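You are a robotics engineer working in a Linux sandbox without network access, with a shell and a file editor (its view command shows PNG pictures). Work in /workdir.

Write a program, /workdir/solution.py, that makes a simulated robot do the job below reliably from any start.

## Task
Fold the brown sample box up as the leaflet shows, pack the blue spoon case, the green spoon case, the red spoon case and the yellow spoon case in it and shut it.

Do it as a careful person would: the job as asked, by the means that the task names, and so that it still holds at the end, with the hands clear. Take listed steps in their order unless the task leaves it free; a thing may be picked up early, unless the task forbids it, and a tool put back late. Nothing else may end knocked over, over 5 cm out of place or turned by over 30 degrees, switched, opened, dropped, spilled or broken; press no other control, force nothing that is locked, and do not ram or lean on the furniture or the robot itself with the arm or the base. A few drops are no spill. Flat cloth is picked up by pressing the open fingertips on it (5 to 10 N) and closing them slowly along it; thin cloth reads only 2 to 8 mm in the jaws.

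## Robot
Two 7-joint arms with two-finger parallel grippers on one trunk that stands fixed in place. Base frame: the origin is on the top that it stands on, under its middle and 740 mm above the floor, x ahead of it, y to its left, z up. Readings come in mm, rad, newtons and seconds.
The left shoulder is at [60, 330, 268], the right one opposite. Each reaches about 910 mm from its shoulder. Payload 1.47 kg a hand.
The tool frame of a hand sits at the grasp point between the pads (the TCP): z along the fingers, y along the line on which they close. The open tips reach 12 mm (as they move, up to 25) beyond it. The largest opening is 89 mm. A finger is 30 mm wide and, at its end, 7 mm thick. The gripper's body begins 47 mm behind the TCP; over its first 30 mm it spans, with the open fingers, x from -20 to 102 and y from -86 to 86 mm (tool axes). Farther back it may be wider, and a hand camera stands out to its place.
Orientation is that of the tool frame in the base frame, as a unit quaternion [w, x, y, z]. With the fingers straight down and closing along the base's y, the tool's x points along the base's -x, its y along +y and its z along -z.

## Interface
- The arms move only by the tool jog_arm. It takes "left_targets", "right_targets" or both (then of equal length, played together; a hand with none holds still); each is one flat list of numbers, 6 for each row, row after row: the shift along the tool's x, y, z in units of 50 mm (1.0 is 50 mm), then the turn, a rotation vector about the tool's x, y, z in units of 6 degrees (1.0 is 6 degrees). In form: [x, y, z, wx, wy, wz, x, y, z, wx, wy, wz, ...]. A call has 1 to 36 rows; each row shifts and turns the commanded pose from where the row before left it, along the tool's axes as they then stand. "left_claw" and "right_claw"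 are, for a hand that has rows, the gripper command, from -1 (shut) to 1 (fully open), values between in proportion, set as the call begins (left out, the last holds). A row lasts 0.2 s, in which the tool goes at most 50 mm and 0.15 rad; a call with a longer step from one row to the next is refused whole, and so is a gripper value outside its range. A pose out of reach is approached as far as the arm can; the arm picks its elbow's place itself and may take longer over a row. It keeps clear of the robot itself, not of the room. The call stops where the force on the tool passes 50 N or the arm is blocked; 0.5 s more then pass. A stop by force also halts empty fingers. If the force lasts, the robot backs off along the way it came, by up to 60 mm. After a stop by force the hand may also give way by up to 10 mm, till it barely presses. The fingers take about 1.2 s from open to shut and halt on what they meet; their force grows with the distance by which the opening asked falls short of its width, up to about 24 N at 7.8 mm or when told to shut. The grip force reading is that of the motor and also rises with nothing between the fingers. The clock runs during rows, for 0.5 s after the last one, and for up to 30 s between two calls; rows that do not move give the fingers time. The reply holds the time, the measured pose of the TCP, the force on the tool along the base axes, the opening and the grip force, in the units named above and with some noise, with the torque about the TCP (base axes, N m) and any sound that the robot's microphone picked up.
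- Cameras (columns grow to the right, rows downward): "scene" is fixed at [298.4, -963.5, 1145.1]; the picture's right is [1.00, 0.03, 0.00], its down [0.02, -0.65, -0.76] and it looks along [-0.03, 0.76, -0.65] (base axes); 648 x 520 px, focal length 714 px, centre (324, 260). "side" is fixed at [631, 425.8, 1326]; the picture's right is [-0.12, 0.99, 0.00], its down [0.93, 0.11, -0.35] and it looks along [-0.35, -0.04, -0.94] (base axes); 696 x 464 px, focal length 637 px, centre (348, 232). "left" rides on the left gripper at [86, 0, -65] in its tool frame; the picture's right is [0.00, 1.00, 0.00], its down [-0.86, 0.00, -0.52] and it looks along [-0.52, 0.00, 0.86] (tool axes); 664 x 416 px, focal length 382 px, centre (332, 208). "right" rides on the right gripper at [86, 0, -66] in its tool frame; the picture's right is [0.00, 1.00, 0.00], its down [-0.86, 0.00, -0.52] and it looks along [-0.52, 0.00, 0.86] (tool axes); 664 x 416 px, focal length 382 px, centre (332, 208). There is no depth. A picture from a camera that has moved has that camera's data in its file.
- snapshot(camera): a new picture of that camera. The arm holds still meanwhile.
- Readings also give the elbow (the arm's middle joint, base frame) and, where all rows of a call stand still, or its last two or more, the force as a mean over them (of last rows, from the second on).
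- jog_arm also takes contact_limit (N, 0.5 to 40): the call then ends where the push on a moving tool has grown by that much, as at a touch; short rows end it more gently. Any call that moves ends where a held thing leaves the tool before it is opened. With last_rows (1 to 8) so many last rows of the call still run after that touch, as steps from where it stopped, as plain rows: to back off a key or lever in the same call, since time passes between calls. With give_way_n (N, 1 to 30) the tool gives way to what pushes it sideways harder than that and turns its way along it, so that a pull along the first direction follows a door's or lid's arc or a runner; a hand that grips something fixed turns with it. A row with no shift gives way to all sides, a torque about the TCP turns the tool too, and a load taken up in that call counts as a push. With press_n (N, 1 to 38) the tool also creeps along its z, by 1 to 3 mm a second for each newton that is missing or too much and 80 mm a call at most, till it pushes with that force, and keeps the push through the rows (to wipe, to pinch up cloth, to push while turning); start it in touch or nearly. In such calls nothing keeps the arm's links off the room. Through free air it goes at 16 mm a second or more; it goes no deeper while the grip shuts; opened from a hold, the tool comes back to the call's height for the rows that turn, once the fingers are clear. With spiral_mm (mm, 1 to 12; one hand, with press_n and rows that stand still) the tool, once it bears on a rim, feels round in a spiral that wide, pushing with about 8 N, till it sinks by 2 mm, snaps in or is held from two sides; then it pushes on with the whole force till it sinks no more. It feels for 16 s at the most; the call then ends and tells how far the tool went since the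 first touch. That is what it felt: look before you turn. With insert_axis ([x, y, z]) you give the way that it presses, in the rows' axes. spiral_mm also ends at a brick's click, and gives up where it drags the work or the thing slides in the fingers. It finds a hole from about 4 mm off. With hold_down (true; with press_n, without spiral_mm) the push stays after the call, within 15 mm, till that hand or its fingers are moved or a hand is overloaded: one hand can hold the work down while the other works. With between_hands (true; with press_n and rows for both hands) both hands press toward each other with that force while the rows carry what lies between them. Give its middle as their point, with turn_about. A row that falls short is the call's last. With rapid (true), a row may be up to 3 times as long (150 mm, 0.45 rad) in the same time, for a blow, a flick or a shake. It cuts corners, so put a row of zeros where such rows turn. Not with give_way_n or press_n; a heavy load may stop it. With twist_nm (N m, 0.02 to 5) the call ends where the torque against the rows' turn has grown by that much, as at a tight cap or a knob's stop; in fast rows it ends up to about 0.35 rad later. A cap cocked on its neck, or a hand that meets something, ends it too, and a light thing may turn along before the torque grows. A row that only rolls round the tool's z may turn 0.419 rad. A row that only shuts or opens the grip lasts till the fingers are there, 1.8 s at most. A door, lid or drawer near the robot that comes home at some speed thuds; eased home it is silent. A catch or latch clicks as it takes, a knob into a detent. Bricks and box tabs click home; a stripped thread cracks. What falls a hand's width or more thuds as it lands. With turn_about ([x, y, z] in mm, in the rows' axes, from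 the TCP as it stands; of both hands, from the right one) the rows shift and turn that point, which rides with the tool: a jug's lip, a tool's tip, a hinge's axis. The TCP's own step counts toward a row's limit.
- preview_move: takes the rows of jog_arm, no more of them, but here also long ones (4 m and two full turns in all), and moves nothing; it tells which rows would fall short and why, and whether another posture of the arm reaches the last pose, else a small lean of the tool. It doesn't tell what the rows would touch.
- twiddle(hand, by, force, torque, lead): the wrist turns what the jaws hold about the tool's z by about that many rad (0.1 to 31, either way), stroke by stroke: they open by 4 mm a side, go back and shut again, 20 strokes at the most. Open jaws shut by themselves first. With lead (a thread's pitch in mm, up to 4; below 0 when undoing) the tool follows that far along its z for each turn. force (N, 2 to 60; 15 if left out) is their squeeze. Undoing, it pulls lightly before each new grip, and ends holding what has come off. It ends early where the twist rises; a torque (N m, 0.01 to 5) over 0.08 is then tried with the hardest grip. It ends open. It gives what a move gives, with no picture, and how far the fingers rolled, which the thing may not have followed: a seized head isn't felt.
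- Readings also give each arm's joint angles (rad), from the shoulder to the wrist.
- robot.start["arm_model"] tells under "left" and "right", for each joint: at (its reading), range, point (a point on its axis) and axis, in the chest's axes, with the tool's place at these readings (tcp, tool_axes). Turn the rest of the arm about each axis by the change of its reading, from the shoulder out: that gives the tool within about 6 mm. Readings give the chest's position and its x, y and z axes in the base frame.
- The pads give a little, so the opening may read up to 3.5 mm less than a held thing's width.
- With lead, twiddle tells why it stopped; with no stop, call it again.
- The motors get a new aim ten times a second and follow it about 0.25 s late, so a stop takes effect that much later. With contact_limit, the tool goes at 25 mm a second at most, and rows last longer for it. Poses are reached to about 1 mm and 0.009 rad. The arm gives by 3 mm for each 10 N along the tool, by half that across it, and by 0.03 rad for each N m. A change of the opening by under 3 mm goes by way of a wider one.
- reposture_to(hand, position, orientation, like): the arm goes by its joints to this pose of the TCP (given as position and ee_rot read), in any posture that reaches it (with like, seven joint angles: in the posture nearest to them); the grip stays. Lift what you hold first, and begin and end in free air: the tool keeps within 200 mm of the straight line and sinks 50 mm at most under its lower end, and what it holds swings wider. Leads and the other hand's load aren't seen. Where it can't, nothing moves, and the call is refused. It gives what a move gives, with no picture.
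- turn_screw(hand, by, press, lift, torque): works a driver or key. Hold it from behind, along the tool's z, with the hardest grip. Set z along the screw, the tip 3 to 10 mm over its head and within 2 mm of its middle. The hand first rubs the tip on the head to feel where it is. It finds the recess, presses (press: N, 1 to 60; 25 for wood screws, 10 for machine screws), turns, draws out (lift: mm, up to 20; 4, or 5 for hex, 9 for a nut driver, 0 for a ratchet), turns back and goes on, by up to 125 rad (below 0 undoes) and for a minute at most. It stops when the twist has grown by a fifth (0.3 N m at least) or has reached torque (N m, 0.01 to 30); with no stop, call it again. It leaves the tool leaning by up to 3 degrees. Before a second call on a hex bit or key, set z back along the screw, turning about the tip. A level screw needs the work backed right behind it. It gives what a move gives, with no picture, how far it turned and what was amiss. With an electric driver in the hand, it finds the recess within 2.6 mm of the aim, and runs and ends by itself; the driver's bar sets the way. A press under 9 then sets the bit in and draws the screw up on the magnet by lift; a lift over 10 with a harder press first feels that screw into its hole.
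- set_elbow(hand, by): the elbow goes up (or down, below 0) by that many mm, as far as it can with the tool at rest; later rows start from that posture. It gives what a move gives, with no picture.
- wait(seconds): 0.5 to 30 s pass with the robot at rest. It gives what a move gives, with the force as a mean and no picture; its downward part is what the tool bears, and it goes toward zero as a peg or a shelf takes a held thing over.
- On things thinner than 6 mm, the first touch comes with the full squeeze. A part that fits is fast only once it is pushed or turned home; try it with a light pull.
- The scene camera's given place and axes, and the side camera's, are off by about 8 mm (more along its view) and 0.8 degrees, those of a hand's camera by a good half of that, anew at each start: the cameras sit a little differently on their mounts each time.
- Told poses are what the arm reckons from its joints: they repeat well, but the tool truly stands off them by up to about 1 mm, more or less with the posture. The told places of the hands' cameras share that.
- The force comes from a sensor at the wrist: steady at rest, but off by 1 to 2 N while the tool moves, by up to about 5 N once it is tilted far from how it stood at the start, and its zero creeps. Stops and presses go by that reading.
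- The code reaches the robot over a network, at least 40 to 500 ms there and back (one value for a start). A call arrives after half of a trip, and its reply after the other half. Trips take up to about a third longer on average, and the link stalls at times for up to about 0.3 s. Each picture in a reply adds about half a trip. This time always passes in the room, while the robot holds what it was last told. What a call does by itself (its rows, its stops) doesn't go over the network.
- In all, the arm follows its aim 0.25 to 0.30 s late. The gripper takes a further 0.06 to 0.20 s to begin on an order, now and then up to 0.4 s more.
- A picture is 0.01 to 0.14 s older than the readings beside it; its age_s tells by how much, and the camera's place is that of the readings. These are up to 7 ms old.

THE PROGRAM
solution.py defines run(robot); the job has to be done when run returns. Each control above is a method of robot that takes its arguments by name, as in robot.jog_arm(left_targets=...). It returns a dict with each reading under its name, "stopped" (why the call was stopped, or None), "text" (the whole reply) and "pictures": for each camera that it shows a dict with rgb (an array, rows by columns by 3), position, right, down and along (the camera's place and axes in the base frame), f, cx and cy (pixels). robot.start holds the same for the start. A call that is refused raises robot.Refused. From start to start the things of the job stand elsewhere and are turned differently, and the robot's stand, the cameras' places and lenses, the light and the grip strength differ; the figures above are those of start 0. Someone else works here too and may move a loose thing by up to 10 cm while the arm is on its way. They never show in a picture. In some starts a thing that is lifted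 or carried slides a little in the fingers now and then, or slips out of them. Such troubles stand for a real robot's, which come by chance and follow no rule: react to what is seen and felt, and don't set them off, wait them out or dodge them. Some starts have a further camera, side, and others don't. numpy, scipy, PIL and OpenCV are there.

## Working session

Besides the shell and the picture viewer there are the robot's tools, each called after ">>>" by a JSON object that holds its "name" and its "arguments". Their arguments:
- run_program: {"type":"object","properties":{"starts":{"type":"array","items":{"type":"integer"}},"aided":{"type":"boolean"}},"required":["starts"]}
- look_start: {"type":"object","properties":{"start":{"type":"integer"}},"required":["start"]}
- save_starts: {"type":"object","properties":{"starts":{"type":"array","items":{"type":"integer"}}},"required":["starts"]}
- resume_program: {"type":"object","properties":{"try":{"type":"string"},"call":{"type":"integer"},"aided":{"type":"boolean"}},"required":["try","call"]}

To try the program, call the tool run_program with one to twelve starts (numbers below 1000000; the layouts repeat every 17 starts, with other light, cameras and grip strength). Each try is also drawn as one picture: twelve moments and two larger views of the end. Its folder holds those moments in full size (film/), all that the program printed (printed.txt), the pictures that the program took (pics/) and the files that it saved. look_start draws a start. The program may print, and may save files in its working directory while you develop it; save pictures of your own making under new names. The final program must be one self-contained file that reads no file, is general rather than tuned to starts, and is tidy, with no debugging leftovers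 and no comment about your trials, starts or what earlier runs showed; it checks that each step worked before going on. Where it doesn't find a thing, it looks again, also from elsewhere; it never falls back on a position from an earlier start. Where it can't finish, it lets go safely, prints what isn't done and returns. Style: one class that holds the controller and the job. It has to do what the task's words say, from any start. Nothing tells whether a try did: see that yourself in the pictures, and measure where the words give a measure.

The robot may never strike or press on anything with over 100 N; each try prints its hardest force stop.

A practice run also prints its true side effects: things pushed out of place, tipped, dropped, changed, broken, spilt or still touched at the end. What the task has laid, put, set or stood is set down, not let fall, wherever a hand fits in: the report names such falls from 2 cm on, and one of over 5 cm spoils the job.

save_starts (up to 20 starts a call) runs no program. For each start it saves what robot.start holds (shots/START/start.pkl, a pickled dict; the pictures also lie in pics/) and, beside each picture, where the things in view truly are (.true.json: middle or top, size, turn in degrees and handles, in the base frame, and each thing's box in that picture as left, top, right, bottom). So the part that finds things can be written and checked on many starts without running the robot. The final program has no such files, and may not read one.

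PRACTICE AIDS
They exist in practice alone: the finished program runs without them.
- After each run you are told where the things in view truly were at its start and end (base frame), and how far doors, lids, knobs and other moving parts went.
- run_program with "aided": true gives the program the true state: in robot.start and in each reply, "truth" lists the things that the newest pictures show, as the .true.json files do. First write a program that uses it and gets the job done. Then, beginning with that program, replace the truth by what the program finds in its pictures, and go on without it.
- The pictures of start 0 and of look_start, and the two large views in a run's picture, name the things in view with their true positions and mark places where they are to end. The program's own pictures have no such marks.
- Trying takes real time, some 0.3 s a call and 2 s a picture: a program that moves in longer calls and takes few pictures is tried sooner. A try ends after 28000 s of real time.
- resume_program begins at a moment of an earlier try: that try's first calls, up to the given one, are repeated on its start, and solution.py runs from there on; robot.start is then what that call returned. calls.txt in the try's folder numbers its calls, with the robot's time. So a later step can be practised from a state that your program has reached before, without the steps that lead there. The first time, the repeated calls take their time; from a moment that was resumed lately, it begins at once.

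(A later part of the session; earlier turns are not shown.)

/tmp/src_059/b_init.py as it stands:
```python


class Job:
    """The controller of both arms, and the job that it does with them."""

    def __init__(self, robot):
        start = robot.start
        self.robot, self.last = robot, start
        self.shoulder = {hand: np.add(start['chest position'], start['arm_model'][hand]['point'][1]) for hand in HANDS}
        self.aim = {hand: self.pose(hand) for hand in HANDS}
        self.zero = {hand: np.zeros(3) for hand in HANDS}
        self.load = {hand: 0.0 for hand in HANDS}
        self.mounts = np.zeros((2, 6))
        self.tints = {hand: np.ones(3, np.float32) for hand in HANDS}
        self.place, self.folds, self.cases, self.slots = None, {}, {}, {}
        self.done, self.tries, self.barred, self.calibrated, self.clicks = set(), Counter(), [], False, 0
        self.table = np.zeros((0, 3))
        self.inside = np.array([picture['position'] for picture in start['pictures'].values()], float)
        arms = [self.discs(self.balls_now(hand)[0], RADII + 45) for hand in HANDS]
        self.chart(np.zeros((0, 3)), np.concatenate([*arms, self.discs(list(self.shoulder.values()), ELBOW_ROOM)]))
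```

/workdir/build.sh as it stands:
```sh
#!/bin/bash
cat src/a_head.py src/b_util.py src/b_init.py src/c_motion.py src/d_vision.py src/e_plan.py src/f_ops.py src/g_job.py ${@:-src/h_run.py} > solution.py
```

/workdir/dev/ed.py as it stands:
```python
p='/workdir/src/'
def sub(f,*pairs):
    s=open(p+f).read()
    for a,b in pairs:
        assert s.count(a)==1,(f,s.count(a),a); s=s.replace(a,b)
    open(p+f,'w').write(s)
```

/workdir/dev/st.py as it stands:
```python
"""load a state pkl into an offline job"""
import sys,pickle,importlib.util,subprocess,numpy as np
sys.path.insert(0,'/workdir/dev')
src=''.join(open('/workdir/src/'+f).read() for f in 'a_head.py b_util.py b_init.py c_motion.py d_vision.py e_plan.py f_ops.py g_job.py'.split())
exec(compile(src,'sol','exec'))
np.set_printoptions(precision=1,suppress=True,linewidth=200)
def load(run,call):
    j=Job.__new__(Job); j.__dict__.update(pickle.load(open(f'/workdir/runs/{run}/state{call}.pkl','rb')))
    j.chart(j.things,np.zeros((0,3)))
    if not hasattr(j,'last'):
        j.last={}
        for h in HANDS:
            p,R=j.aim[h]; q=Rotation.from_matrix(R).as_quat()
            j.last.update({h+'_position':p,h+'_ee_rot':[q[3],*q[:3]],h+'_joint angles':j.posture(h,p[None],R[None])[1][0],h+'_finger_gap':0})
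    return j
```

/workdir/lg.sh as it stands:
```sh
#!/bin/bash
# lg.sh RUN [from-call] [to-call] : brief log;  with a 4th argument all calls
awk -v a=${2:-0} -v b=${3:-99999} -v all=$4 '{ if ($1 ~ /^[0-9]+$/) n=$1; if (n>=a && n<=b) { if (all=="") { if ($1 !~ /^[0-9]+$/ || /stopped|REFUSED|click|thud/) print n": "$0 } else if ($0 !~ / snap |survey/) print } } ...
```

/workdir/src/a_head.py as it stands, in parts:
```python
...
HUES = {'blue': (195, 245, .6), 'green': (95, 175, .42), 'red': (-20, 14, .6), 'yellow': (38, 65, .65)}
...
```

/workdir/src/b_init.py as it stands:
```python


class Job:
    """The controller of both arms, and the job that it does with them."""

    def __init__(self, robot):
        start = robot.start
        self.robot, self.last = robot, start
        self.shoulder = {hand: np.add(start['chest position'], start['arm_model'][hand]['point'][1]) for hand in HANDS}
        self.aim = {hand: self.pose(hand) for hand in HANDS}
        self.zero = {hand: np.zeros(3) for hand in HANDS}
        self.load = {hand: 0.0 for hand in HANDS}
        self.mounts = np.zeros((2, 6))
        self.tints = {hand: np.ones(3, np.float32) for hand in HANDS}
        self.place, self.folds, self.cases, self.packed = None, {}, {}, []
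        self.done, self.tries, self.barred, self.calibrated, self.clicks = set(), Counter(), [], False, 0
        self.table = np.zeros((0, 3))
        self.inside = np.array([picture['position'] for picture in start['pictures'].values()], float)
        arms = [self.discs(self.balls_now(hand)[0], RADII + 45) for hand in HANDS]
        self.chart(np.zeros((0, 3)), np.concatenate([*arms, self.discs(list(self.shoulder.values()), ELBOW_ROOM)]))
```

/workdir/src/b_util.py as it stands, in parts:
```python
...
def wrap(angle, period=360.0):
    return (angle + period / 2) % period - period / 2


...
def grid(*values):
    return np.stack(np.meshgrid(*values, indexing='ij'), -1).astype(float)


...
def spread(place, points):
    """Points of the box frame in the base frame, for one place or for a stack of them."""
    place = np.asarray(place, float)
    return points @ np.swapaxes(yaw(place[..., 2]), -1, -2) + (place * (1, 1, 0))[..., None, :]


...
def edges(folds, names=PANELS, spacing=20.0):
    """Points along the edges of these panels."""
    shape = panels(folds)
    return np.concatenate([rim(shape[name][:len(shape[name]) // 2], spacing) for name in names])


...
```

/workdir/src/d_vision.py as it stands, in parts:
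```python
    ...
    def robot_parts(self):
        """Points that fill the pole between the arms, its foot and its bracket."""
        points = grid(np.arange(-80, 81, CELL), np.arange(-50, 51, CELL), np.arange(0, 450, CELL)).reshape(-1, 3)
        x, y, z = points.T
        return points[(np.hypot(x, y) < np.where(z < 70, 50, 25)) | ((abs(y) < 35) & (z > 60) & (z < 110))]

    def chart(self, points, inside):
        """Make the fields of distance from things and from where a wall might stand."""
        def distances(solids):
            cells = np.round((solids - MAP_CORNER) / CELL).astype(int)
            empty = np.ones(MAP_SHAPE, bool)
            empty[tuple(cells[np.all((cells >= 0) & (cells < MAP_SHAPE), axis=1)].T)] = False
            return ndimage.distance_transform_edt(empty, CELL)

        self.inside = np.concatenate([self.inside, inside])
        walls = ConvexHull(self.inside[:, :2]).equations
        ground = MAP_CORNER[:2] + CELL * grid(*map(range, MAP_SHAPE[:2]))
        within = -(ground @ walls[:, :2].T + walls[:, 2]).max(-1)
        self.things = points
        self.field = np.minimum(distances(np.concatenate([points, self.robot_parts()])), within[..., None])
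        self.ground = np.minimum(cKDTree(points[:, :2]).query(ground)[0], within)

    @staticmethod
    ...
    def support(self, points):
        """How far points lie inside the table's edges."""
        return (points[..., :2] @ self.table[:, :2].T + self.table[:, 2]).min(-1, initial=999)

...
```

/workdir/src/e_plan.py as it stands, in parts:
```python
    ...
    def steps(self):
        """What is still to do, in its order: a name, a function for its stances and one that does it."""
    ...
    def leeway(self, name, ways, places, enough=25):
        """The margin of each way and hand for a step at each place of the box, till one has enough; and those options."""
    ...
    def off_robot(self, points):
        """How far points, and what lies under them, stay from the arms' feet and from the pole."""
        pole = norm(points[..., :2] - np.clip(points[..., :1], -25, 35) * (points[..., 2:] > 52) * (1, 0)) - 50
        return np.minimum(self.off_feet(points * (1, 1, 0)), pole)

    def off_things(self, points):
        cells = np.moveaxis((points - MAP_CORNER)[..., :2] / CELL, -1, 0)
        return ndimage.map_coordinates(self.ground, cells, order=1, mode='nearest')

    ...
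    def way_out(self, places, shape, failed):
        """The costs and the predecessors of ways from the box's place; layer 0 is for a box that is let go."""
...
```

```bash
cd /workdir && ./lg.sh 066_start13 538 608 1 | grep -v -E "grip|let_go|overlook|travel|rise" | cut -c1-150 | head -70; echo; ./lg.sh 066_start2 215 243 1 | grep -v -E "grip|let_go|overlook|travel|rise" | cut -c1-150
```

```text
 FIT 0.82 [243.3 -366.4 -0.1] RS=77 RFE=-14 RBE=-23
 TRU ERR [1.3 -0.4 -0.1] tilt 0 RFE=-13 RS=76 RBE=-14
== STEP left side call 538 try 1 t 910 real 1538
 FIT 0.99 [243.4 -367.2 -0.] RS=76 RFE=-15 RBE=-14
 TRU ERR [1.4 -1.2 -0.] tilt 0 RFE=-13 RS=76 RBE=-14
543 915s jog crease/press/descend L [32.3 55.4 124.8] F[-0.2 -0.6 -0.2] g0.0 
544 919s jog crease/press/descend L [32.2 53.3 33.1] F[-0.2 0.3 -0.1] g0.0 
545 921s jog crease/press L [31.9 53.7 27.7] F[-0.3 0.5 1.5] g0.0 
546 923s jog crease/press/bear L [32. 53.1 27.] F[-1.1 1.7 6.6] g0.0 
547 924s jog crease/press/bear L [32.4 52.5 26.9] F[-2.1 4.9 12.1] g0.0 
548 926s jog crease/press/bear L [33.2 50.8 26.6] F[-1.6 5. 15.3] g0.0 
549 927s jog crease/press/bear L [33.3 50.6 26.5] F[-3.2 6.9 19.3] g0.0 
550 928s jog crease/press/bear L [33.4 50.5 26.5] F[-3. 7.2 21.2] g0.0 
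551 929s jog crease/press/bear L [33.4 50.5 26.4] F[-3.1 8.2 23.] g0.0 
552 930s jog crease/press/bear L [33.4 50.4 26.4] F[-3.7 9.3 24.5] g0.0 
 FIT 1.00 [245.2 -370.4 -0.2] RS=76 RFE=-15 RBE=-14
 TRU ERR [1.2 -0.3 -0.2] tilt 0 RFE=-13 RS=76 RBE=-14
565 954s jog crease R [34.3 -99. 64.] F[-0.3 -1.6 1.1] g0.0 stopped in row 11 (right hand): the force on the tool passed its limit at 50 N (the readin
!! TROUBLE left side stopped in row 11 (right hand): the force on the tool passed its limit at 50 N (the readings are from after the stop)
 TEXT left joints allow a turn about the tool's z of: [4.887, -2.269] | right joints allow a turn about the tool's z of: [1.047, -6.283] | stops so fa
 ARM left [278.1 -317.2 27.6] x [1. 0. 0.] q [1.2 0.8 0. 1.5 0.1 0.5 1.1] el [147.9 98.1 433.] model el [142.7 96.3 432.9]
 ARM right [279.1 -469.5 64.] x [-1. 0. -0.] q [-0.6 -0.4 0.1 3. 0.1 0.6 2.5] el [9. -286.1 557.9] model el [3.7 -294.4 558.]
 FIT 0.92 [241.5 -345. 2.9] RS=76 RFE=-14 RBE=-14 LS=43 LFE=-1
 TRU ERR [0.5 0. -0.1] tilt 0 LS=44 RFE=-13 RS=76 RBE=-14
== STEP left side call 573 try 2 t 963 real 1623
 FIT 0.99 [239.1 -345.5 2.6] RS=76 RFE=-15 RBE=-14 LS=43 LBE=-3
 TRU ERR [-1.9 -0.4 -0.4] tilt 0 LS=44 RFE=-13 RS=76 RBE=-14
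578 971s jog crease/press/descend L [32. 54.4 124.7] F[0. 0.1 -0.1] g0.0 
579 975s jog crease/press/descend L [31.8 54.5 32.9] F[-0.3 -0.1 0.] g0.0 
580 977s jog crease/press L [32.1 54.1 27.3] F[-0.6 0.6 1.4] g0.0 
581 978s jog crease/press/bear L [32.5 53.3 26.9] F[-1.1 3.1 7.4] g0.0 
582 980s jog crease/press/bear L [32.7 52.7 26.7] F[-1.4 2.9 10.6] g0.0 
583 981s jog crease/press/bear L [32.6 52.1 26.7] F[-2.2 6.5 16.8] g0.0 
584 983s jog crease/press/bear L [33. 51.4 26.6] F[-2.4 7.9 20.8] g0.0 
585 984s jog crease/press/bear L [33.1 50.9 26.6] F[-2.6 8.3 21.7] g0.0 
586 985s jog crease/press/bear L [33.6 49.5 26.5] F[-2.4 6.3 23.] g0.0 
587 986s jog crease/press/bear L [33.6 49.5 26.5] F[-2.1 6. 22.6] g0.0 
588 987s jog crease/press/bear L [33.6 49.4 26.5] F[-2.4 7.3 24.3] g0.0 
 FIT 0.98 [239.2 -347. 2.5] RS=76 RFE=-15 RBE=-14 LS=37 LFE=1 LBE=-3
 TRU ERR [-2.7 3.1 -0.5] tilt 0 LS=43 RFE=-13 RS=76 RBE=-14
603 1017s jog crease l F[-1.1 7.3 24.3] R [34.8 -67.3 40.1] F[-5.7 -16.5 15.3] g0.0 
604 1019s jog crease l F[-1. 7.2 24.3] R [32.3 -61.6 93.1] F[0. 0. -0.1] g0.0 
 FIT 0.91 [242.4 -345.8 3.7] RS=76 RFE=-14 RBE=-14 LS=81 LFE=-33 LBE=-34
 TRU ERR [-0.6 -0.8 -0.3] tilt 0 LFE=-32 LS=80 RFE=-13 RS=76 LBE=-32 RBE=-14
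== STEP left front ear call 608 try 0 t 1021 real 1709

235 404s jog crease R [33.1 -89.6 64.5] F[-0.9 -1.3 3.9] g0.0 stopped in row 11 (right hand): the force on the tool passed its limit at 50 N (the read
!! TROUBLE left side stopped in row 11 (right hand): the force on the tool passed its limit at 50 N (the readings are from after the stop)
 TEXT left joints allow a turn about the tool's z of: [2.618, -4.712] | right joints allow a turn about the tool's z of: [3.84, -2.269] | stops so far
 ARM left [300.8 -226.4 27.2] x [-0.6 -0.8 0.] q [1.2 0.6 0. 1.9 -0.3 0.4 -0.8] el [141. 136. 479.] model el [140.5 136.6 479.7]
 ARM right [413.4 -314.2 64.5] x [0.6 0.8 -0.] q [0. -0.1 0. 2.7 -0. 0.5 -0.8] el [93. -327.8 564.1] model el [92.9 -328.5 564.]
 FIT 0.90 [295. -271.6 414.6] RS=78 RFE=-12 RBE=-13 LS=53 LFE=1 LBE=4
 TRU ERR [-0.3 1. -0.4] tilt 0 LW=1 RS=76 RFE=-10 RBE=-10 RW=1 LS=54
== STEP left side call 243 try 1 t 412 real 697
```

```bash
cd /workdir && ls runs | tail -12; cat runs/065*/log.txt | cut -c1-120 | grep -v snap | head -60
```

```text
064_start1
064_start12
064_start13
064_start2
064_start8
065_start13
066_start0
066_start12
066_start13
066_start2
066_start4
066_start8
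1 4s jog <module>/grip R [462.6  11.5 333.1] F[-0.1  0.  -0.1] g0.0 
P [200. 125.  18.]
2 10s jog <module> R [209.4  59.9  69.8] F[ 0.1 -0.2 -0.2] g0.0 
3 10s jog <module>/press/descend 
4 13s jog <module>/press/descend R [210.2  59.6  33.5] F[0.  0.2 0.1] g0.0 
5 14s jog <module>/press R [210.2  60.   27.4] F[ 0.2 -0.1  0.2] g0.0 
6 16s jog <module>/press/bear R [210.2  60.2  27.2] F[-0.2 -2.   5.3] g0.0 
7 17s jog <module>/press/bear R [210.2  60.2  27.1] F[-0.1 -3.2  7.9] g0.0 
8 18s jog <module>/press/bear R [210.2  60.3  27.1] F[-0.1 -4.1 10.4] g0.0 
9 20s jog <module> R [210.2  13.3  27.1] F[-0.7  2.9  7.4] g0.0 
10 21s jog <module>/bear R [210.2  13.2  27. ] F[-0.8  1.6 10.5] g0.0 
11 23s jog <module> R [210.5  17.2  27.6] F[ 0.8 -0.2  1.3] g0.0 stopped in row 2 (right hand): the force on the tool ch
12 24s jog <module>/bear R [210.1  17.7  27.5] F[ 0.1 -2.3  5.7] g0.0 
13 25s jog <module>/bear R [210.   17.7  27.4] F[-0.1 -4.4 10.9] g0.0 
14 28s jog <module> R [258.4  18.3  27.5] F[-3.8 -0.9  9.8] g0.0 
15 31s jog <module> R [212.6  18.3  27.3] F[ 4.1 -1.7 10.2] g0.0 
16 33s jog <module> R [243.7 -15.7  27.2] F[-2.1  1.9  9.4] g0.0 
17 35s jog <module> R [241.9 -12.8  27.4] F[ 0.4 -0.6  1. ] g0.0 stopped in row 2 (right hand): the force on the tool ch
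18 36s jog <module>/bear R [241.8 -12.4  27.3] F[-0.3 -2.2  5.4] g0.0 
19 37s jog <module>/bear R [241.8 -12.3  27.3] F[-0.5 -4.6 11. ] g0.0 
20 39s jog <module> R [256.5   3.4  27.5] F[ 0.2 -0.2  0.9] g0.0 stopped in row 3 (right hand): the force on the tool ch
21 41s jog <module>/bear R [256.5   3.5  27.5] F[-0.3 -2.   5.4] g0.0 
22 42s jog <module>/bear R [256.5   3.5  27.4] F[-0.7 -4.3 10.6] g0.0 
23 44s jog <module> R [223.3 -29.3  27.3] F[2.7 2.3 7.6] g0.0 
24 45s jog <module>/bear R [223.2 -29.4  27.3] F[2.7 2.2 8. ] g0.0 
25 46s jog <module>/bear R [223.2 -29.4  27.2] F[ 2.4 -0.4 11.8] g0.0 
RES 11 0 0 [-0. -1.] -90: 36/47 r-3 Fz7 | 90:STOP 8/4 r0 Fz1 | 0: 33/48 r2 Fz10 | 180:Fz10 | -45: 33/46 r1 Fz9 | 135:STO
26 49s jog <module> R [224.9  59.9  69.6] F[-0.1  0.   0.1] g0.0 
27 50s jog <module>/press/descend 
28 52s jog <module>/press/descend R [225.   59.8  34.1] F[0.2 0.1 0.2] g0.0 
29 54s jog <module>/press R [225.4  60.   27.8] F[ 0.1  0.2 -0.2] g0.0 
30 55s jog <module>/press/bear R [225.5  60.   27.3] F[ 0.5 -0.2  1.2] g0.0 
31 56s jog <module>/press/bear R [225.3  60.   27.3] F[ 0.3 -1.7  5.2] g0.0 
32 58s jog <module> R [224.8  10.8  27.2] F[0.3 1.8 5.3] g0.0 
33 61s jog <module> R [224.8  59.5  27.1] F[ 0.  -2.3  7.2] g0.0 
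34 64s jog <module> R [274.5  60.6  27.5] F[-2.4 -2.   7.1] g0.0 
35 67s jog <module> R [225.2  60.1  27.4] F[ 2.9 -0.4  7.3] g0.0 
36 70s jog <module> R [258.2  26.2  27.2] F[-2.   2.1  6.1] g0.0 
37 72s jog <module> R [229.1  54.6  27.4] F[-0.8 -0.1  4.5] g0.0 stopped in row 4 (right hand): the force on the tool ch
38 74s jog <module> R [241.3  66.7  27.3] F[0.4 0.5 3.8] g0.0 stopped in row 2 (right hand): the force on the tool chang
39 77s jog <module> R [206.6  32.2  27.2] F[1.7 1.8 5.6] g0.0 
RES 5 0 0 [-0. -1.] -90: 31/49 r-2 Fz5 | 90:Fz7 | 0: 34/50 r0 Fz7 | 180:Fz7 | -45: 32/47 r-1 Fz6 | 135:STOP 29/41 r0 Fz4
40 82s jog <module> R [216.7  59.3  68.3] F[ 0.   0.1 -0.1] g0.0 
41 83s jog <module>/press/descend 
42 85s jog <module>/press/descend R [216.8  59.4  32.1] F[-0.3 -0.2 -0.2] g0.0 
43 87s jog <module>/press R [216.9  59.6  27.5] F[ 0.3 -1.8  3.6] g0.0 
44 88s jog <module>/press/bear R [216.9  59.7  27.3] F[-0.1 -3.7  9. ] g0.0 
45 90s jog <module> R [216.9  12.4  27.1] F[-0.1  2.4  6.3] g0.0 
46 92s jog <module>/bear R [216.9  12.4  27. ] F[-0.7  0.9  9.7] g0.0 
47 93s jog <module> R [216.2  15.1  27.1] F[ 0.  -0.1  0.9] g0.0 stopped in row 2 (right hand): the force on the tool ch
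48 94s jog <module>/bear R [216.5  15.3  27. ] F[-0.4 -2.7  6.5] g0.0 
49 96s jog <module>/bear R [216.5  15.3  26.9] F[-0.7 -4.   9.7] g0.0 
50 98s jog <module> R [255.7  16.5  27.3] F[ 0.6 -0.4  1.1] g0.0 stopped in row 4 (right hand): the force on the tool ch
51 100s jog <module>/bear R [255.2  16.8  27.2] F[-0.4 -2.5  5.9] g0.0 
52 100s jog <module>/bear R [255.2  16.9  27.1] F[-0.6 -3.9  9.2] g0.0 
53 102s jog <module> R [245.9  18.3  27.6] F[ 0.2 -0.4  0.9] g0.0 stopped in row 2 (right hand): the force on the tool c
54 104s jog <module>/bear R [245.8  18.4  27.5] F[-0.5 -2.4  6.3] g0.0 
55 104s jog <module>/bear R [245.8  18.4  27.4] F[-0.8 -3.5  9.7] g0.0 
56 107s jog <module> R [279.9 -15.3  27.3] F[-2.7  1.   8.9] g0.0 
57 109s jog <module> R [277.2 -12.4  27.5] F[-0.5 -0.6  1. ] g0.0 stopped in row 2 (right hand): the force on the tool c
```

```bash
cd /workdir && ./build.sh && python dev/q1.py 066_start12:242 066_start4:452 066_start13:311
```

```text
066_start12 [291.8 201.6 288. ] {'left front ear', 'right side', 'flap', 'left side'} {'flap': 72, 'left side': 74, 'left front ear': 80, 'left back ear': -14, 'right side': 76, 'right front ear': -12, 'right back ear': -13}
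reachable 101 handles [('left', -103), ('left', -20), ('left', -103), ('left', -20), ('left', 22), ('left', 34), ('left', 22), ('left', 34), ('right', -12), ('right', 38), ('right', -43), ('right', 2), ('right', 22), ('right', 29), ('right', 22), ('right', 29)]
left back ear ok places 1905 both 0
066_start4 [ 149.1  -34.7 -181.8] {'right side', 'front wall', 'left back ear', 'right back ear', 'left front ear', 'right front ear', 'left side'} {'left side': 90, 'left front ear': 90, 'left back ear': 90, 'right side': 90, 'right front ear': 90, 'right back ear': 90, 'front wall': 90, 'wall top': 90, 'inner wall': 90}
reachable 1 handles [('left', -23), ('left', 2), ('left', -23), ('left', -15), ('right', -23), ('right', -18), ('right', -23), ('right', 6)]
left wing ok places 463 both 0
066_start13 [159.6 -15.6  15.6] set() {}
reachable 3182 handles [('left', 23), ('left', -57), ('left', 31), ('left', 69), ('left', -15), ('left', -57), ('left', -23), ('left', 37), ('left', -23), ('left', -57), ('left', -15), ('left', -17), ('left', 27), ('left', -57), ('left', 36), ('left', 74), ('right', 23), ('right', -23), ('right', 31), ('right', 56), ('right', -15), ('right', -23), ('right', -23), ('right', 37), ('right', 27), ('right', -23), ('right', 36), ('right', 56), ('right', 27), ('right', -23), ('right', 31), ('right', 51)]
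left side ok places 888 both 300
```

View /workdir/v/m.png

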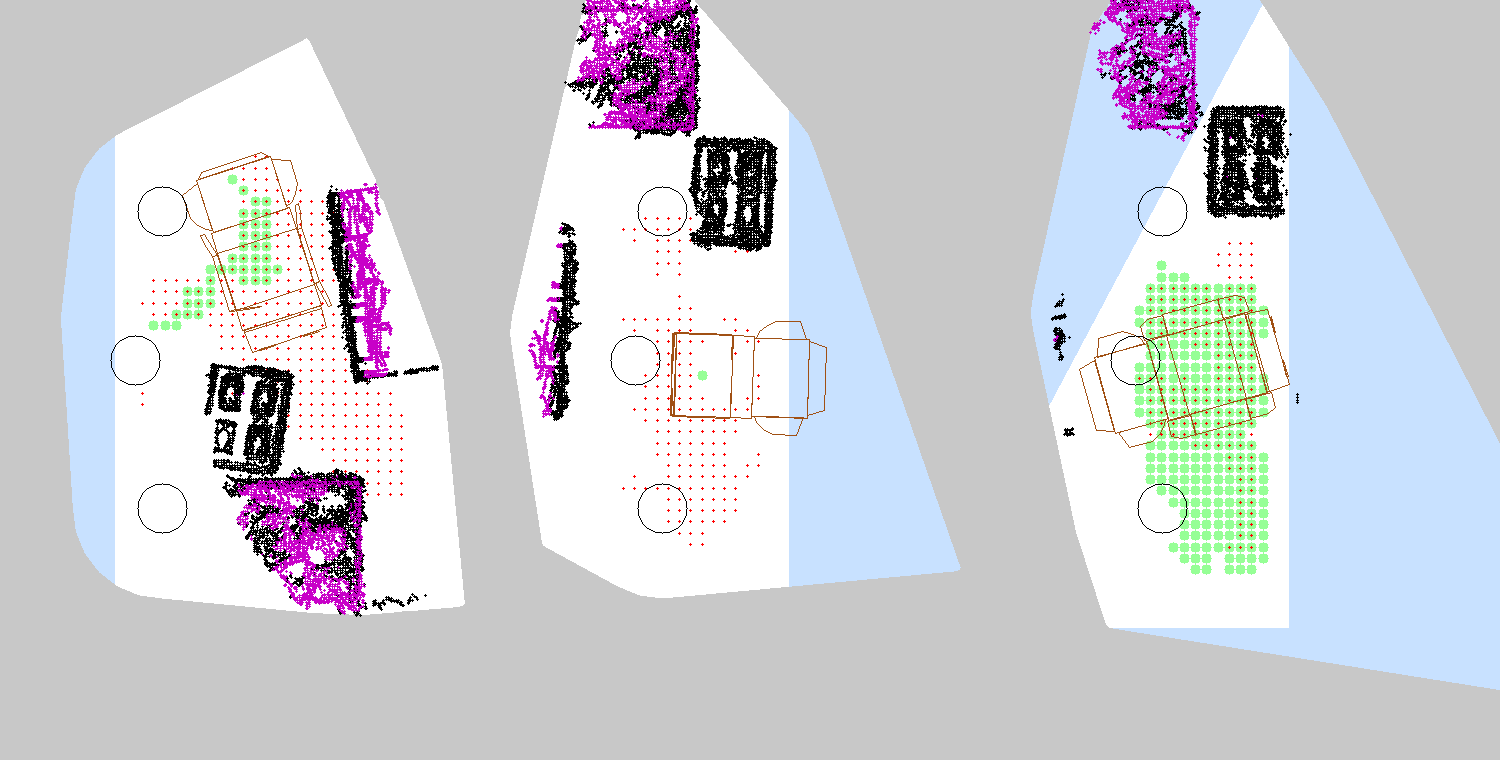

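```bash
cd /workdir && cat dev/st.py && cat > dev/p3.py <<'E'
import sys; sys.path.insert(0,'dev')
from st import *
j=load('066_start12',242)
x,y,angle=j.place
places = grid(np.arange(x % 25 - 50, 600, 25), np.arange(y % 25 - 675, 675, 25), angle + np.arange(0,360,10))
shape, places = places.shape[:3], places.reshape(-1, 3)
costs,before,grips=j.way_out(places,shape,[])
ok=np.isfinite(costs)
print('reach angles',dict(zip(*np.unique(wrap(places[ok,2]).round().astype(int),return_counts=True))))
outline = np.r_[edges(j.folds, spacing=30), [0 * U, -175 * U]]
points = spread(places, outline)
gaps = np.array([j.off_things(points).min(1) - 12, j.support(points).min(1) / 2 + 50, j.off_robot(points[:, outline[:, 2] > 15]).min(1, initial=99) - 8])
allowed=(gaps>0).all(0)
print('allowed angles',dict(zip(*np.unique(wrap(places[allowed,2]).round().astype(int),return_counts=True))))
for name,st,_ in j.steps():
    if name in HUES: continue
    m=j.leeway(name,st(name),places[allowed])[0].max(0); P=places[allowed][m>0]
    print(name,len(P),(ok[allowed]&(m>0)).sum(),dict(zip(*np.unique(wrap(P[:,2]).round().astype(int),return_counts=True))))
E
python dev/p3.py | sed 's/np.int64(\(-\?[0-9]*\))/\1/g'
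```

```text
"""load a state pkl into an offline job"""
import sys,pickle,importlib.util,subprocess,numpy as np
sys.path.insert(0,'/workdir/dev')
src=''.join(open('/workdir/src/'+f).read() for f in 'a_head.py b_util.py b_init.py c_motion.py d_vision.py e_plan.py f_ops.py g_job.py'.split())
exec(compile(src,'sol','exec'))
np.set_printoptions(precision=1,suppress=True,linewidth=200)
def load(run,call):
    j=Job.__new__(Job); j.__dict__.update(pickle.load(open(f'/workdir/runs/{run}/state{call}.pkl','rb')))
    j.chart(j.things,np.zeros((0,3)))
    if not hasattr(j,'last'):
        j.last={}
        for h in HANDS:
            p,R=j.aim[h]; q=Rotation.from_matrix(R).as_quat()
            j.last.update({h+'_position':p,h+'_ee_rot':[q[3],*q[:3]],h+'_joint angles':j.posture(h,p[None],R[None])[1][0],h+'_finger_gap':0})
    return j
reach angles {-172: 2, -162: 6, -152: 11, -142: 10, -132: 4, -122: 3, -112: 6, -102: 11, -92: 18, -82: 18, -72: 7, -62: 1, 158: 1, 168: 2, 178: 1}
allowed angles {-172: 2, -162: 7, -152: 17, -142: 13, -132: 5, -122: 4, -112: 12, -102: 30, -92: 37, -82: 36, -72: 18, -62: 13, -52: 11, -42: 10, -32: 9, -22: 7, -12: 11, -2: 14, 8: 9, 18: 11, 28: 15, 38: 12, 48: 9, 58: 8, 68: 17, 78: 28, 88: 37, 98: 27, 108: 5, 118: 1, 128: 2, 138: 4, 148: 2, 158: 3, 168: 4, 178: 2}
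left back ear 1 0 {48: 1}
right front ear 16 6 {-92: 2, -82: 5, -72: 3, -62: 2, -2: 3, 48: 1}
right back ear 5 5 {-92: 1, -82: 3, -72: 1}
front wall 55 26 {-112: 1, -102: 2, -92: 8, -82: 10, -72: 5, -12: 4, -2: 3, 28: 2, 38: 1, 48: 1, 58: 4, 68: 6, 78: 4, 88: 3, 98: 1}
left wing 36 5 {-172: 2, 68: 1, 78: 5, 88: 11, 98: 7, 128: 1, 138: 2, 148: 1, 158: 1, 168: 3, 178: 2}
right wing 31 6 {-172: 2, -162: 1, -102: 2, -92: 1, 78: 1, 88: 4, 98: 8, 108: 2, 128: 1, 138: 2, 148: 1, 158: 2, 168: 2, 178: 2}
back wall 4 0 {78: 1, 88: 3}
lid 8 4 {-92: 2, -82: 2, 98: 3, 108: 1}
```

View /workdir/runs/066_start12/film.png

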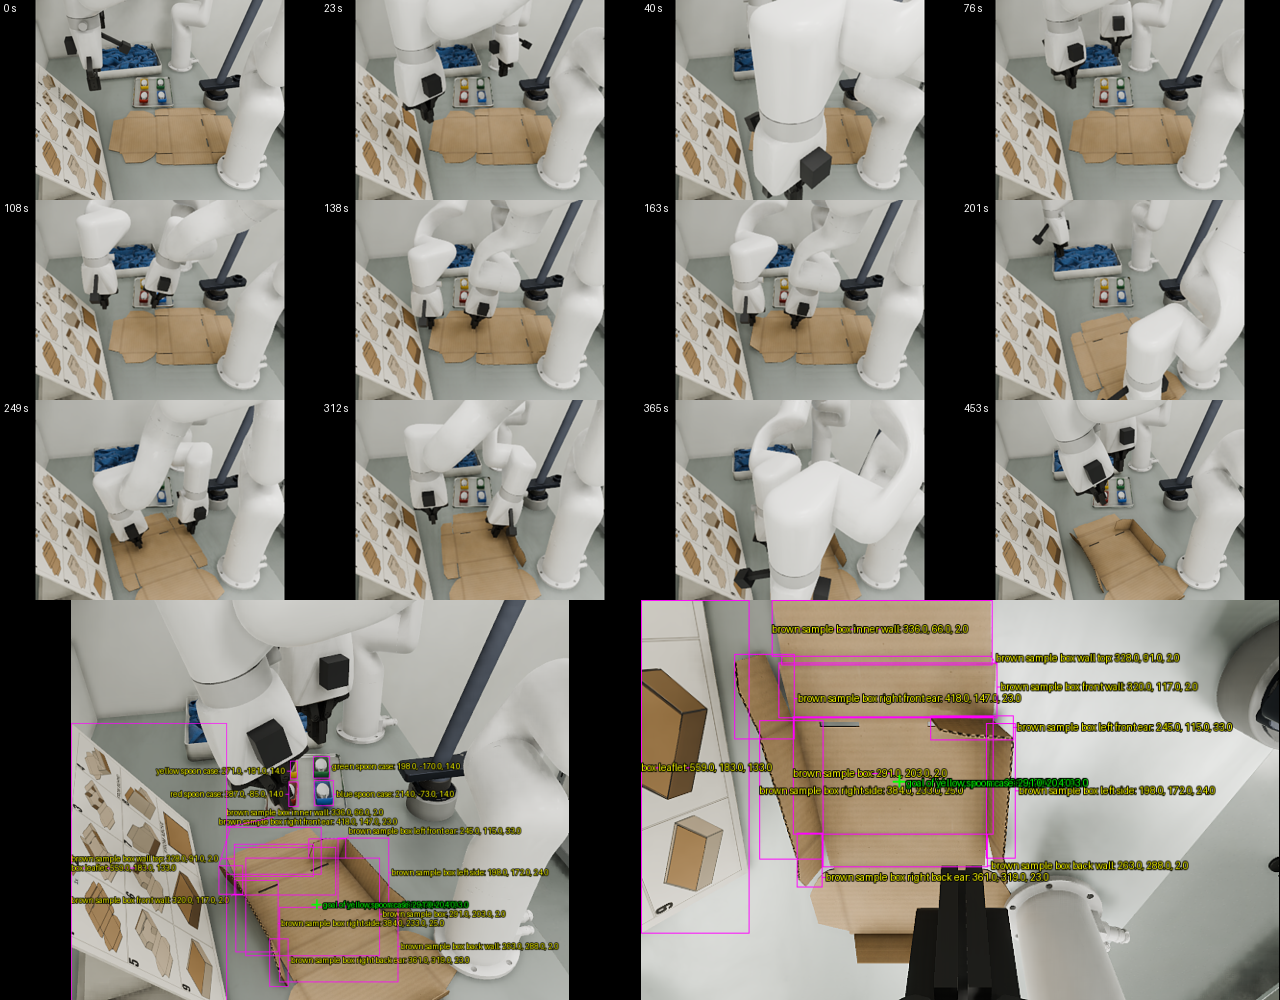

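```bash
cd /workdir && python - <<'E'
exec(open('dev/ed.py').read())
sub('d_vision.py',('''        within = -(ground @ walls[:, :2].T + walls[:, 2]).max(-1)
        self.things = points
        self.field = np.minimum(distances(np.concatenate([points, self.robot_parts()])), within[..., None])
        self.ground = np.minimum(cKDTree(points[:, :2]).query(ground)[0], within)
''','''        within = -(ground @ walls[:, :2].T + walls[:, 2]).max(-1)
        self.things = points
        self.field = np.minimum(distances(np.concatenate([points, self.robot_parts()])), within[..., None])
        self.ground = np.minimum(cKDTree(points[:, :2]).query(ground)[0], np.maximum(within, 28 + within / 10))
'''))
E
python dev/p3.py | sed 's/np.int64(\(-\?[0-9]*\))/\1/g' | cut -c1-420; python dev/q1.py 066_start12:242 >/dev/null
```

```text
reach angles {-172: 42, -162: 62, -152: 77, -142: 74, -132: 64, -122: 62, -112: 59, -102: 56, -92: 59, -82: 48, -72: 41, -62: 39, -52: 31, -42: 28, -32: 30, -22: 31, -12: 33, -2: 40, 8: 46, 18: 44, 28: 39, 38: 32, 48: 27, 58: 33, 68: 39, 78: 46, 88: 47, 98: 37, 108: 24, 118: 23, 128: 18, 138: 16, 148: 13, 158: 15, 168: 19, 178: 26}
allowed angles {-172: 66, -162: 83, -152: 92, -142: 88, -132: 74, -122: 75, -112: 76, -102: 86, -92: 87, -82: 83, -72: 75, -62: 70, -52: 50, -42: 39, -32: 44, -22: 47, -12: 59, -2: 65, 8: 70, 18: 77, 28: 76, 38: 64, 48: 55, 58: 57, 68: 64, 78: 74, 88: 94, 98: 78, 108: 49, 118: 43, 128: 31, 138: 35, 148: 36, 158: 37, 168: 46, 178: 51}
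left back ear 4 4 {-142: 2, -132: 1, 48: 1}
right front ear 17 8 {-132: 1, -92: 2, -82: 5, -72: 3, -62: 2, -2: 3, 48: 1}
right back ear 5 5 {-92: 1, -82: 3, -72: 1}
front wall 63 53 {-112: 4, -102: 6, -92: 9, -82: 10, -72: 5, -12: 4, -2: 3, 28: 2, 38: 1, 48: 1, 58: 4, 68: 6, 78: 4, 88: 3, 98: 1}
left wing 45 34 {-172: 2, 68: 1, 78: 5, 88: 12, 98: 8, 128: 1, 138: 3, 148: 4, 158: 4, 168: 3, 178: 2}
right wing 33 22 {-172: 2, -162: 1, -102: 2, -92: 1, 78: 1, 88: 4, 98: 8, 108: 2, 128: 1, 138: 2, 148: 2, 158: 2, 168: 2, 178: 3}
back wall 4 4 {78: 1, 88: 3}
lid 8 8 {-92: 2, -82: 2, 98: 3, 108: 1}
```

View /workdir/v/m.png

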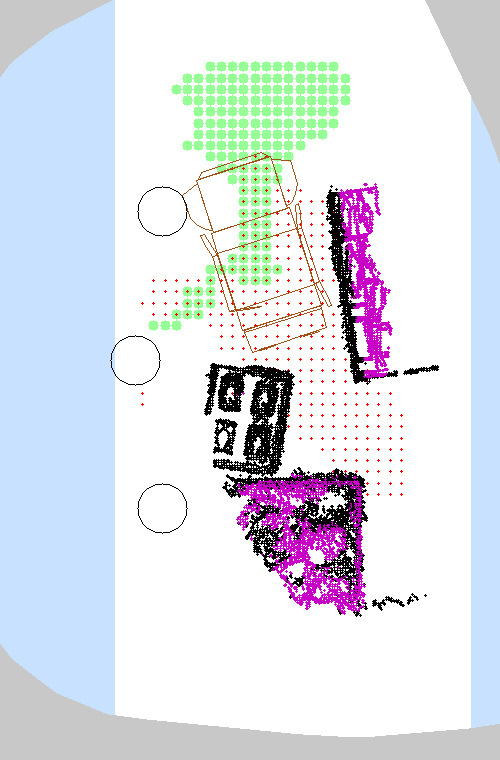

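```bash
cd /workdir && sed -i 's# snap |survey# snap |\\/bear|survey#' lg.sh; ./lg.sh 066_start0 228 305 1 | grep -v -E "let_go|overlook|travel|rise" | cut -c1-150
```

```text
 FIT 0.89 [274.9 -9.8 88.] LS=75 LFE=80 LBE=90 RS=76 RFE=80 RBE=90
 TRU ERR [0.3 -1.9 0.] tilt 0 LS=73 LBE=90 LFE=81 RS=74 RBE=92 RFE=81
== STEP front wall call 228 try 0 t 361 real 668
 FIT 0.97 [274.2 -10.1 88.3] LS=74 LFE=80 LBE=90 RS=78 RFE=80 RBE=90
 TRU ERR [-0.1 -1.2 0.3] tilt 0 LS=73 LBE=90 LFE=81 RS=74 RBE=92 RFE=81
233 371s jog roll_front/press/descend R [-31.3 -48.6 124.8] F[0.3 -0.4 0.2] g0.0 
234 376s jog roll_front/press/descend R [-30.6 -47.8 32.4] F[0.1 0.6 -0.1] g0.0 
235 378s jog roll_front/press R [-30.4 -48.1 27.3] F[-0.4 1.4 3.2] g0.0 
 FIT 1.00 [275. -9.4 88.2] LS=78 LFE=80 LBE=90 RS=78 RFE=80 RBE=90
 TRU ERR [0.6 0. -0.8] tilt 0 LS=76 LBE=84 LFE=81 RS=74 RBE=92 RFE=81
250 402s jog roll_front/lift_front/leave_edge L [155.1 15.6 72.8] F[-0.5 0.2 -0.2] g0.0 r F[-6.5 1. 18.2] 
251 403s jog roll_front/lift_front/leave_edge L [179.9 14.9 69.3] F[-0.3 0.2 -0.5] g0.0 r F[-6.2 0.9 17.7] 
252 405s jog roll_front/lift_front L [149.2 30.5 63.8] F[-0.2 -0. 0.1] g60.1 r F[-5.8 0.9 17.4] 
253 406s jog roll_front/lift_front/descend r F[-5.5 0.7 17.6] 
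254 408s jog roll_front/lift_front/descend L [149.5 30.2 26.2] F[0.1 -0.2 0.4] g60.1 r F[-5.3 0.9 17.5] 
255 411s jog roll_front/lift_front L [123.1 34.6 30.3] F[13.8 4.3 2.5] g63.4 r F[-8.2 -1.7 17.5] 
256 412s jog roll_front/lift_front L [124.2 34.2 38.5] F[19.5 6.1 11.6] g20.8 r F[-8.5 -2.4 17.2] 
257 417s jog roll_front/lift_front L [70.8 28.2 85.1] F[7.3 -6.1 1.3] g7.6 r F[-7.4 -0.1 17.8] 
258 418s jog roll_front/lift_front L [71.8 30.4 94.8] F[0.1 0. -0.5] g39.9 r F[-6.7 0.2 17.6] 
259 419s jog roll_front/lift_front L [85.1 29.7 134.6] F[-0. 0.1 -0.2] g39.9 r F[-6.2 -0.3 17.3] 
260 421s jog roll_front L [167.4 30.1 82.1] F[0.3 0. 0.] g39.9 r F[-5.7 0. 16.9] 
261 426s jog roll_front L [59.1 30.3 84.1] F[-0.2 -0.2 -0.2] g39.9 r F[-5.4 -0.2 16.6] 
264 430s jog roll_front/steer L [55.4 29.9 75.] F[0.2 -0.2 -0.1] g39.9 r F[-6.3 1.6 24.] 
265 431s jog roll_front/steer L [51.4 29.6 62.3] F[0.1 0.1 0.] g39.9 r F[-6.6 2. 24.1] 
266 433s jog roll_front/steer L [51.2 30.3 52.4] F[0. -0.3 -0.2] g39.9 r F[-6.4 1.7 23.6] 
267 434s jog roll_front/steer L [52.1 30. 45.2] F[-0.2 -0. 0.1] g34.0 r F[-6.9 1.7 24.1] 
268 435s jog roll_front/steer L [54.1 30.2 38.9] F[-0.3 -0.3 0.2] g28.7 r F[-6.4 1.9 24.4] 
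269 436s jog roll_front/steer L [54.6 29.3 30.6] F[0. 0. 0.] g28.7 r F[-6.3 1.7 24.2] 
270 438s jog roll_front L [60.3 29.9 29.8] F[-2.5 1.3 0.] g5.0 r F[-4.1 1.4 22.9] 
271 440s jog roll_front/grip L [61.5 29.9 30.1] F[-0.1 0.1 -0.2] g24.1 r F[-4.1 1. 22.7] 
!! TROUBLE front wall the front wall is 5 mm thick
272 442s jog withdraw/grip L [61.6 29.9 30.1] F[-0.2 -0. 0.1] g39.9 r F[-3.7 1. 22.8] 
 FIT 0.90 [280.8 -32.2 94.1] LS=79 LFE=80 LBE=90 RS=74 RFE=80 RBE=90 FW=4 WT=16 IW=22
 TRU ERR [0.7 -1.8 0.1] tilt 0 LS=77 LBE=84 LFE=81 FW=2 WT=31 RS=74 RBE=91 RFE=66 IW=9
== STEP front wall call 280 try 1 t 450 real 832
281 453s jog roll_front/begin/grip L [87. 27.1 270.] F[0.1 0.2 -0.2] g0.0 R [-15. -39. 268.8] F[0.1 -0. -0.1] g0.0 
 FIT 0.95 [280.8 -32.2 94.1] LS=80 LFE=80 LBE=90 RS=74 RFE=80 RBE=90 FW=3 WT=16 IW=23
 TRU ERR [0.6 -1.8 0.1] tilt 0 LS=77 LBE=84 LFE=81 FW=2 WT=31 RS=74 RBE=91 RFE=66 IW=9
286 457s jog roll_front/press/descend R [-31.3 -48.4 125.] F[0. 0.3 0.1] g0.0 
287 462s jog roll_front/press/descend R [-30.5 -48.4 32.7] F[0.6 -0.8 0.1] g0.0 
288 463s jog roll_front/press R [-30.4 -48.1 27.3] F[-0.4 -0.4 1.4] g0.0 
 FIT 1.00 [280.3 -31.6 94.] LS=79 LFE=80 LBE=90 RS=74 RFE=80 RBE=90 FW=4 WT=14 IW=24
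 TRU ERR [0.4 -0.3 0.] tilt 0 LS=78 LBE=84 LFE=81 FW=2 WT=31 RS=74 RBE=91 RFE=66 IW=9
```

```bash
cd /workdir && ./lg.sh 066_start0 241 251 1 | cut -c1-140; echo; for r in "0 572 610" "2 370 405" "13 735 788"; do set -- $r; echo "## $1"; ./lg.sh 066_start$1 $2 $3 1 | grep -E "prise|lift_front|steer|roll_front [LR]|TRU|press|click" | sed 's/ [lr] F\[.*\]//; s/jog //; s/roll_front\///' | cut -c1-110; done
```

```text
241 389s jog lift_front/prise/catch_edge L [178. 14.9 24.8] F[0.2 0.7 2.9] g0.0 r F[-2. 4.3 18.7] 
242 391s jog lift_front/prise/catch_edge L [172.6 14.6 24.9] F[2.8 0.3 4.2] g0.0 r F[-2.3 4.5 18.5] 
243 392s jog lift_front/prise/catch_edge L [170.7 14.8 24.7] F[6. 0.1 5.1] g0.0 r F[-2.5 4.2 18.3] 
244 394s jog lift_front/prise/catch_edge L [170.1 14.9 24.5] F[8.7 -0.5 6.2] g0.0 r F[-2.5 3.7 18.1] 
245 395s jog lift_front/prise/catch_edge L [169.3 15.5 24.6] F[11.4 -0.8 7.] g0.0 r F[-3.1 3.2 18.2] 
246 397s jog roll_front/lift_front/prise L [167.9 16.9 29.4] F[7.4 1.4 -0.5] g0.0 r F[-4.3 2.5 18.3] 
247 398s jog roll_front/lift_front/prise L [165.2 17.5 39.4] F[10. 0.9 0.6] g0.0 r F[-5. 1.7 17.9] 
248 400s jog roll_front/lift_front/prise L [159.9 18.2 49.8] F[12.9 2.8 3.2] g0.0 r F[-6.1 0.9 17.4] 
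249 402s jog roll_front/lift_front/prise L [148.7 17.5 62.1] F[9.1 5. 5.1] g0.0 r F[-6.1 1. 17.5] 
250 402s jog roll_front/lift_front/leave_edge L [155.1 15.6 72.8] F[-0.5 0.2 -0.2] g0.0 r F[-6.5 1. 18.2] 
251 403s jog roll_front/lift_front/leave_edge L [179.9 14.9 69.3] F[-0.3 0.2 -0.5] g0.0 r F[-6.2 0.9 17.7] 

## 0
572 887s prise/catch_edge/descend g0.0 
573 891s prise/catch_edge/descend g0.0 
574 893s lift_front/prise/catch_edge g0.0 
575 895s lift_front/prise/catch_edge g0.0 
576 897s lift_front/prise/catch_edge g0.0 
577 899s lift_front/prise/catch_edge g0.0 
578 901s lift_front/prise/catch_edge g0.0 
579 902s lift_front/prise/catch_edge g0.0 
580 904s lift_front/prise/catch_edge g0.0 
581 905s lift_front/prise/catch_edge g0.0 
582 906s lift_front/prise/catch_edge g0.0 
583 908s lift_front/prise g0.0 
584 910s lift_front/prise g0.0 
585 911s lift_front/prise g0.0 
586 913s lift_front/prise g0.0 
587 914s lift_front/leave_edge g0.0 
588 914s lift_front/leave_edge g0.0 
589 916s lift_front g59.7 
590 917s lift_front/descend 
591 919s lift_front/descend g60.1 
592 921s lift_front g60.4 
593 923s lift_front g3.3 
594 928s lift_front g3.3 
595 929s lift_front g39.9 
596 930s lift_front g39.9 
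600 939s steer g40.3 
601 941s steer g40.3 
602 942s steer g41.2 
603 944s steer g38.3 stopped in row 3 (right hand): the held thing left the tool
604 946s steer L [-28.1 -45.4 26.8] F[-4.2 -1.4 23.] g0.0 R [52.7 27.7 45.2] F[-1.2 0.4 5.1] g34.6 
605 947s steer g30.0 
606 949s steer g29.0 
## 2
370 631s prise/catch_edge/descend g0.0 
371 636s prise/catch_edge/descend g0.0 
372 638s lift_front/prise/catch_edge g0.0 
373 640s lift_front/prise/catch_edge g0.0 
374 641s lift_front/prise/catch_edge g0.0 
375 643s lift_front/prise/catch_edge g0.0 
376 644s lift_front/prise/catch_edge g0.0 
377 645s lift_front/prise/catch_edge g0.0 
378 646s lift_front/prise/catch_edge g0.0 
379 648s lift_front/prise g0.0 
380 650s lift_front/prise g0.0 
381 652s lift_front/prise g0.0 
382 653s lift_front/prise g0.0 
383 654s lift_front/leave_edge g0.0 
384 655s lift_front/leave_edge g0.0 
385 657s lift_front g60.4 
386 658s lift_front/descend 
387 660s lift_front/descend g60.4 
388 663s lift_front g62.0 
389 665s lift_front g3.3 
390 669s lift_front g3.3 
391 670s lift_front g39.9 
392 672s lift_front g39.9 
397 682s steer g40.3 
398 684s steer g41.2 
399 686s steer g43.2 
400 688s steer g35.3 
401 689s steer g30.4 stopped in row 3 (right hand): the held thing left the tool
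402 691s steer L [-28.1 43.5 26.] F[-3. 2.2 22.8] g0.0 R [56. -31.3 39.5] F[-2.3 -0.7 3.3] g29.7 
403 692s steer g29.7 
## 13
735 1252s prise/catch_edge/descend g0.0 
736 1254s lift_front/prise/catch_edge g0.0 
737 1255s lift_front/prise/catch_edge g0.0 
738 1257s lift_front/prise/catch_edge g0.0 
739 1259s lift_front/prise/catch_edge g0.0 
740 1261s lift_front/prise/catch_edge g0.0 
741 1262s lift_front/prise/catch_edge g0.0 
742 1263s lift_front/prise/catch_edge g0.0 
743 1264s lift_front/prise/catch_edge g0.0 
744 1265s lift_front/prise/catch_edge g0.0 
745 1266s lift_front/prise/catch_edge g0.0 
746 1268s lift_front/prise g0.0 
747 1270s lift_front/prise g0.0 
748 1271s lift_front/prise g0.0 
749 1273s lift_front/prise g0.0 
750 1274s lift_front/leave_edge g0.0 
751 1275s lift_front/leave_edge g0.0 
752 1276s lift_front g59.6 
753 1277s lift_front/descend 
754 1280s lift_front/descend g59.6 
755 1282s lift_front g61.9 
756 1284s lift_front g3.1 
757 1288s lift_front g3.1 
758 1289s lift_front g39.9 
759 1290s lift_front g39.9 
763 1300s steer g40.7 
764 1302s steer g41.2 
765 1303s steer g42.8 
766 1304s steer R [49.1 -30.3 49.4] F[0.5 0.1 -0.2] g33.2 stopped in row 3 (right hand): the held thing left t
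767 1306s steer L [-34.7 42.7 26.3] F[-0.1 -0.4 27.2] g0.0 R [51.9 -30.3 46.] F[-2.2 1.4 2.7] g34.4 
768 1307s steer g29.6 
769 1308s steer g29.6 
 TRU ERR [0.6 -0.5 0.2] tilt 0 LFE=90 LS=88 IW=106 WT=73 FW=90 RFE=90 RS=88 LBE=92 RBE=83
776 1318s press/descend g0.0 
777 1321s press/descend g0.0 
778 1323s press g0.0 
 TRU ERR [2.3 -0.7 -0.3] tilt 0 LFE=90 LS=89 IW=98 WT=81 FW=90 RFE=90 RS=89 LBE=92 RBE=83
```

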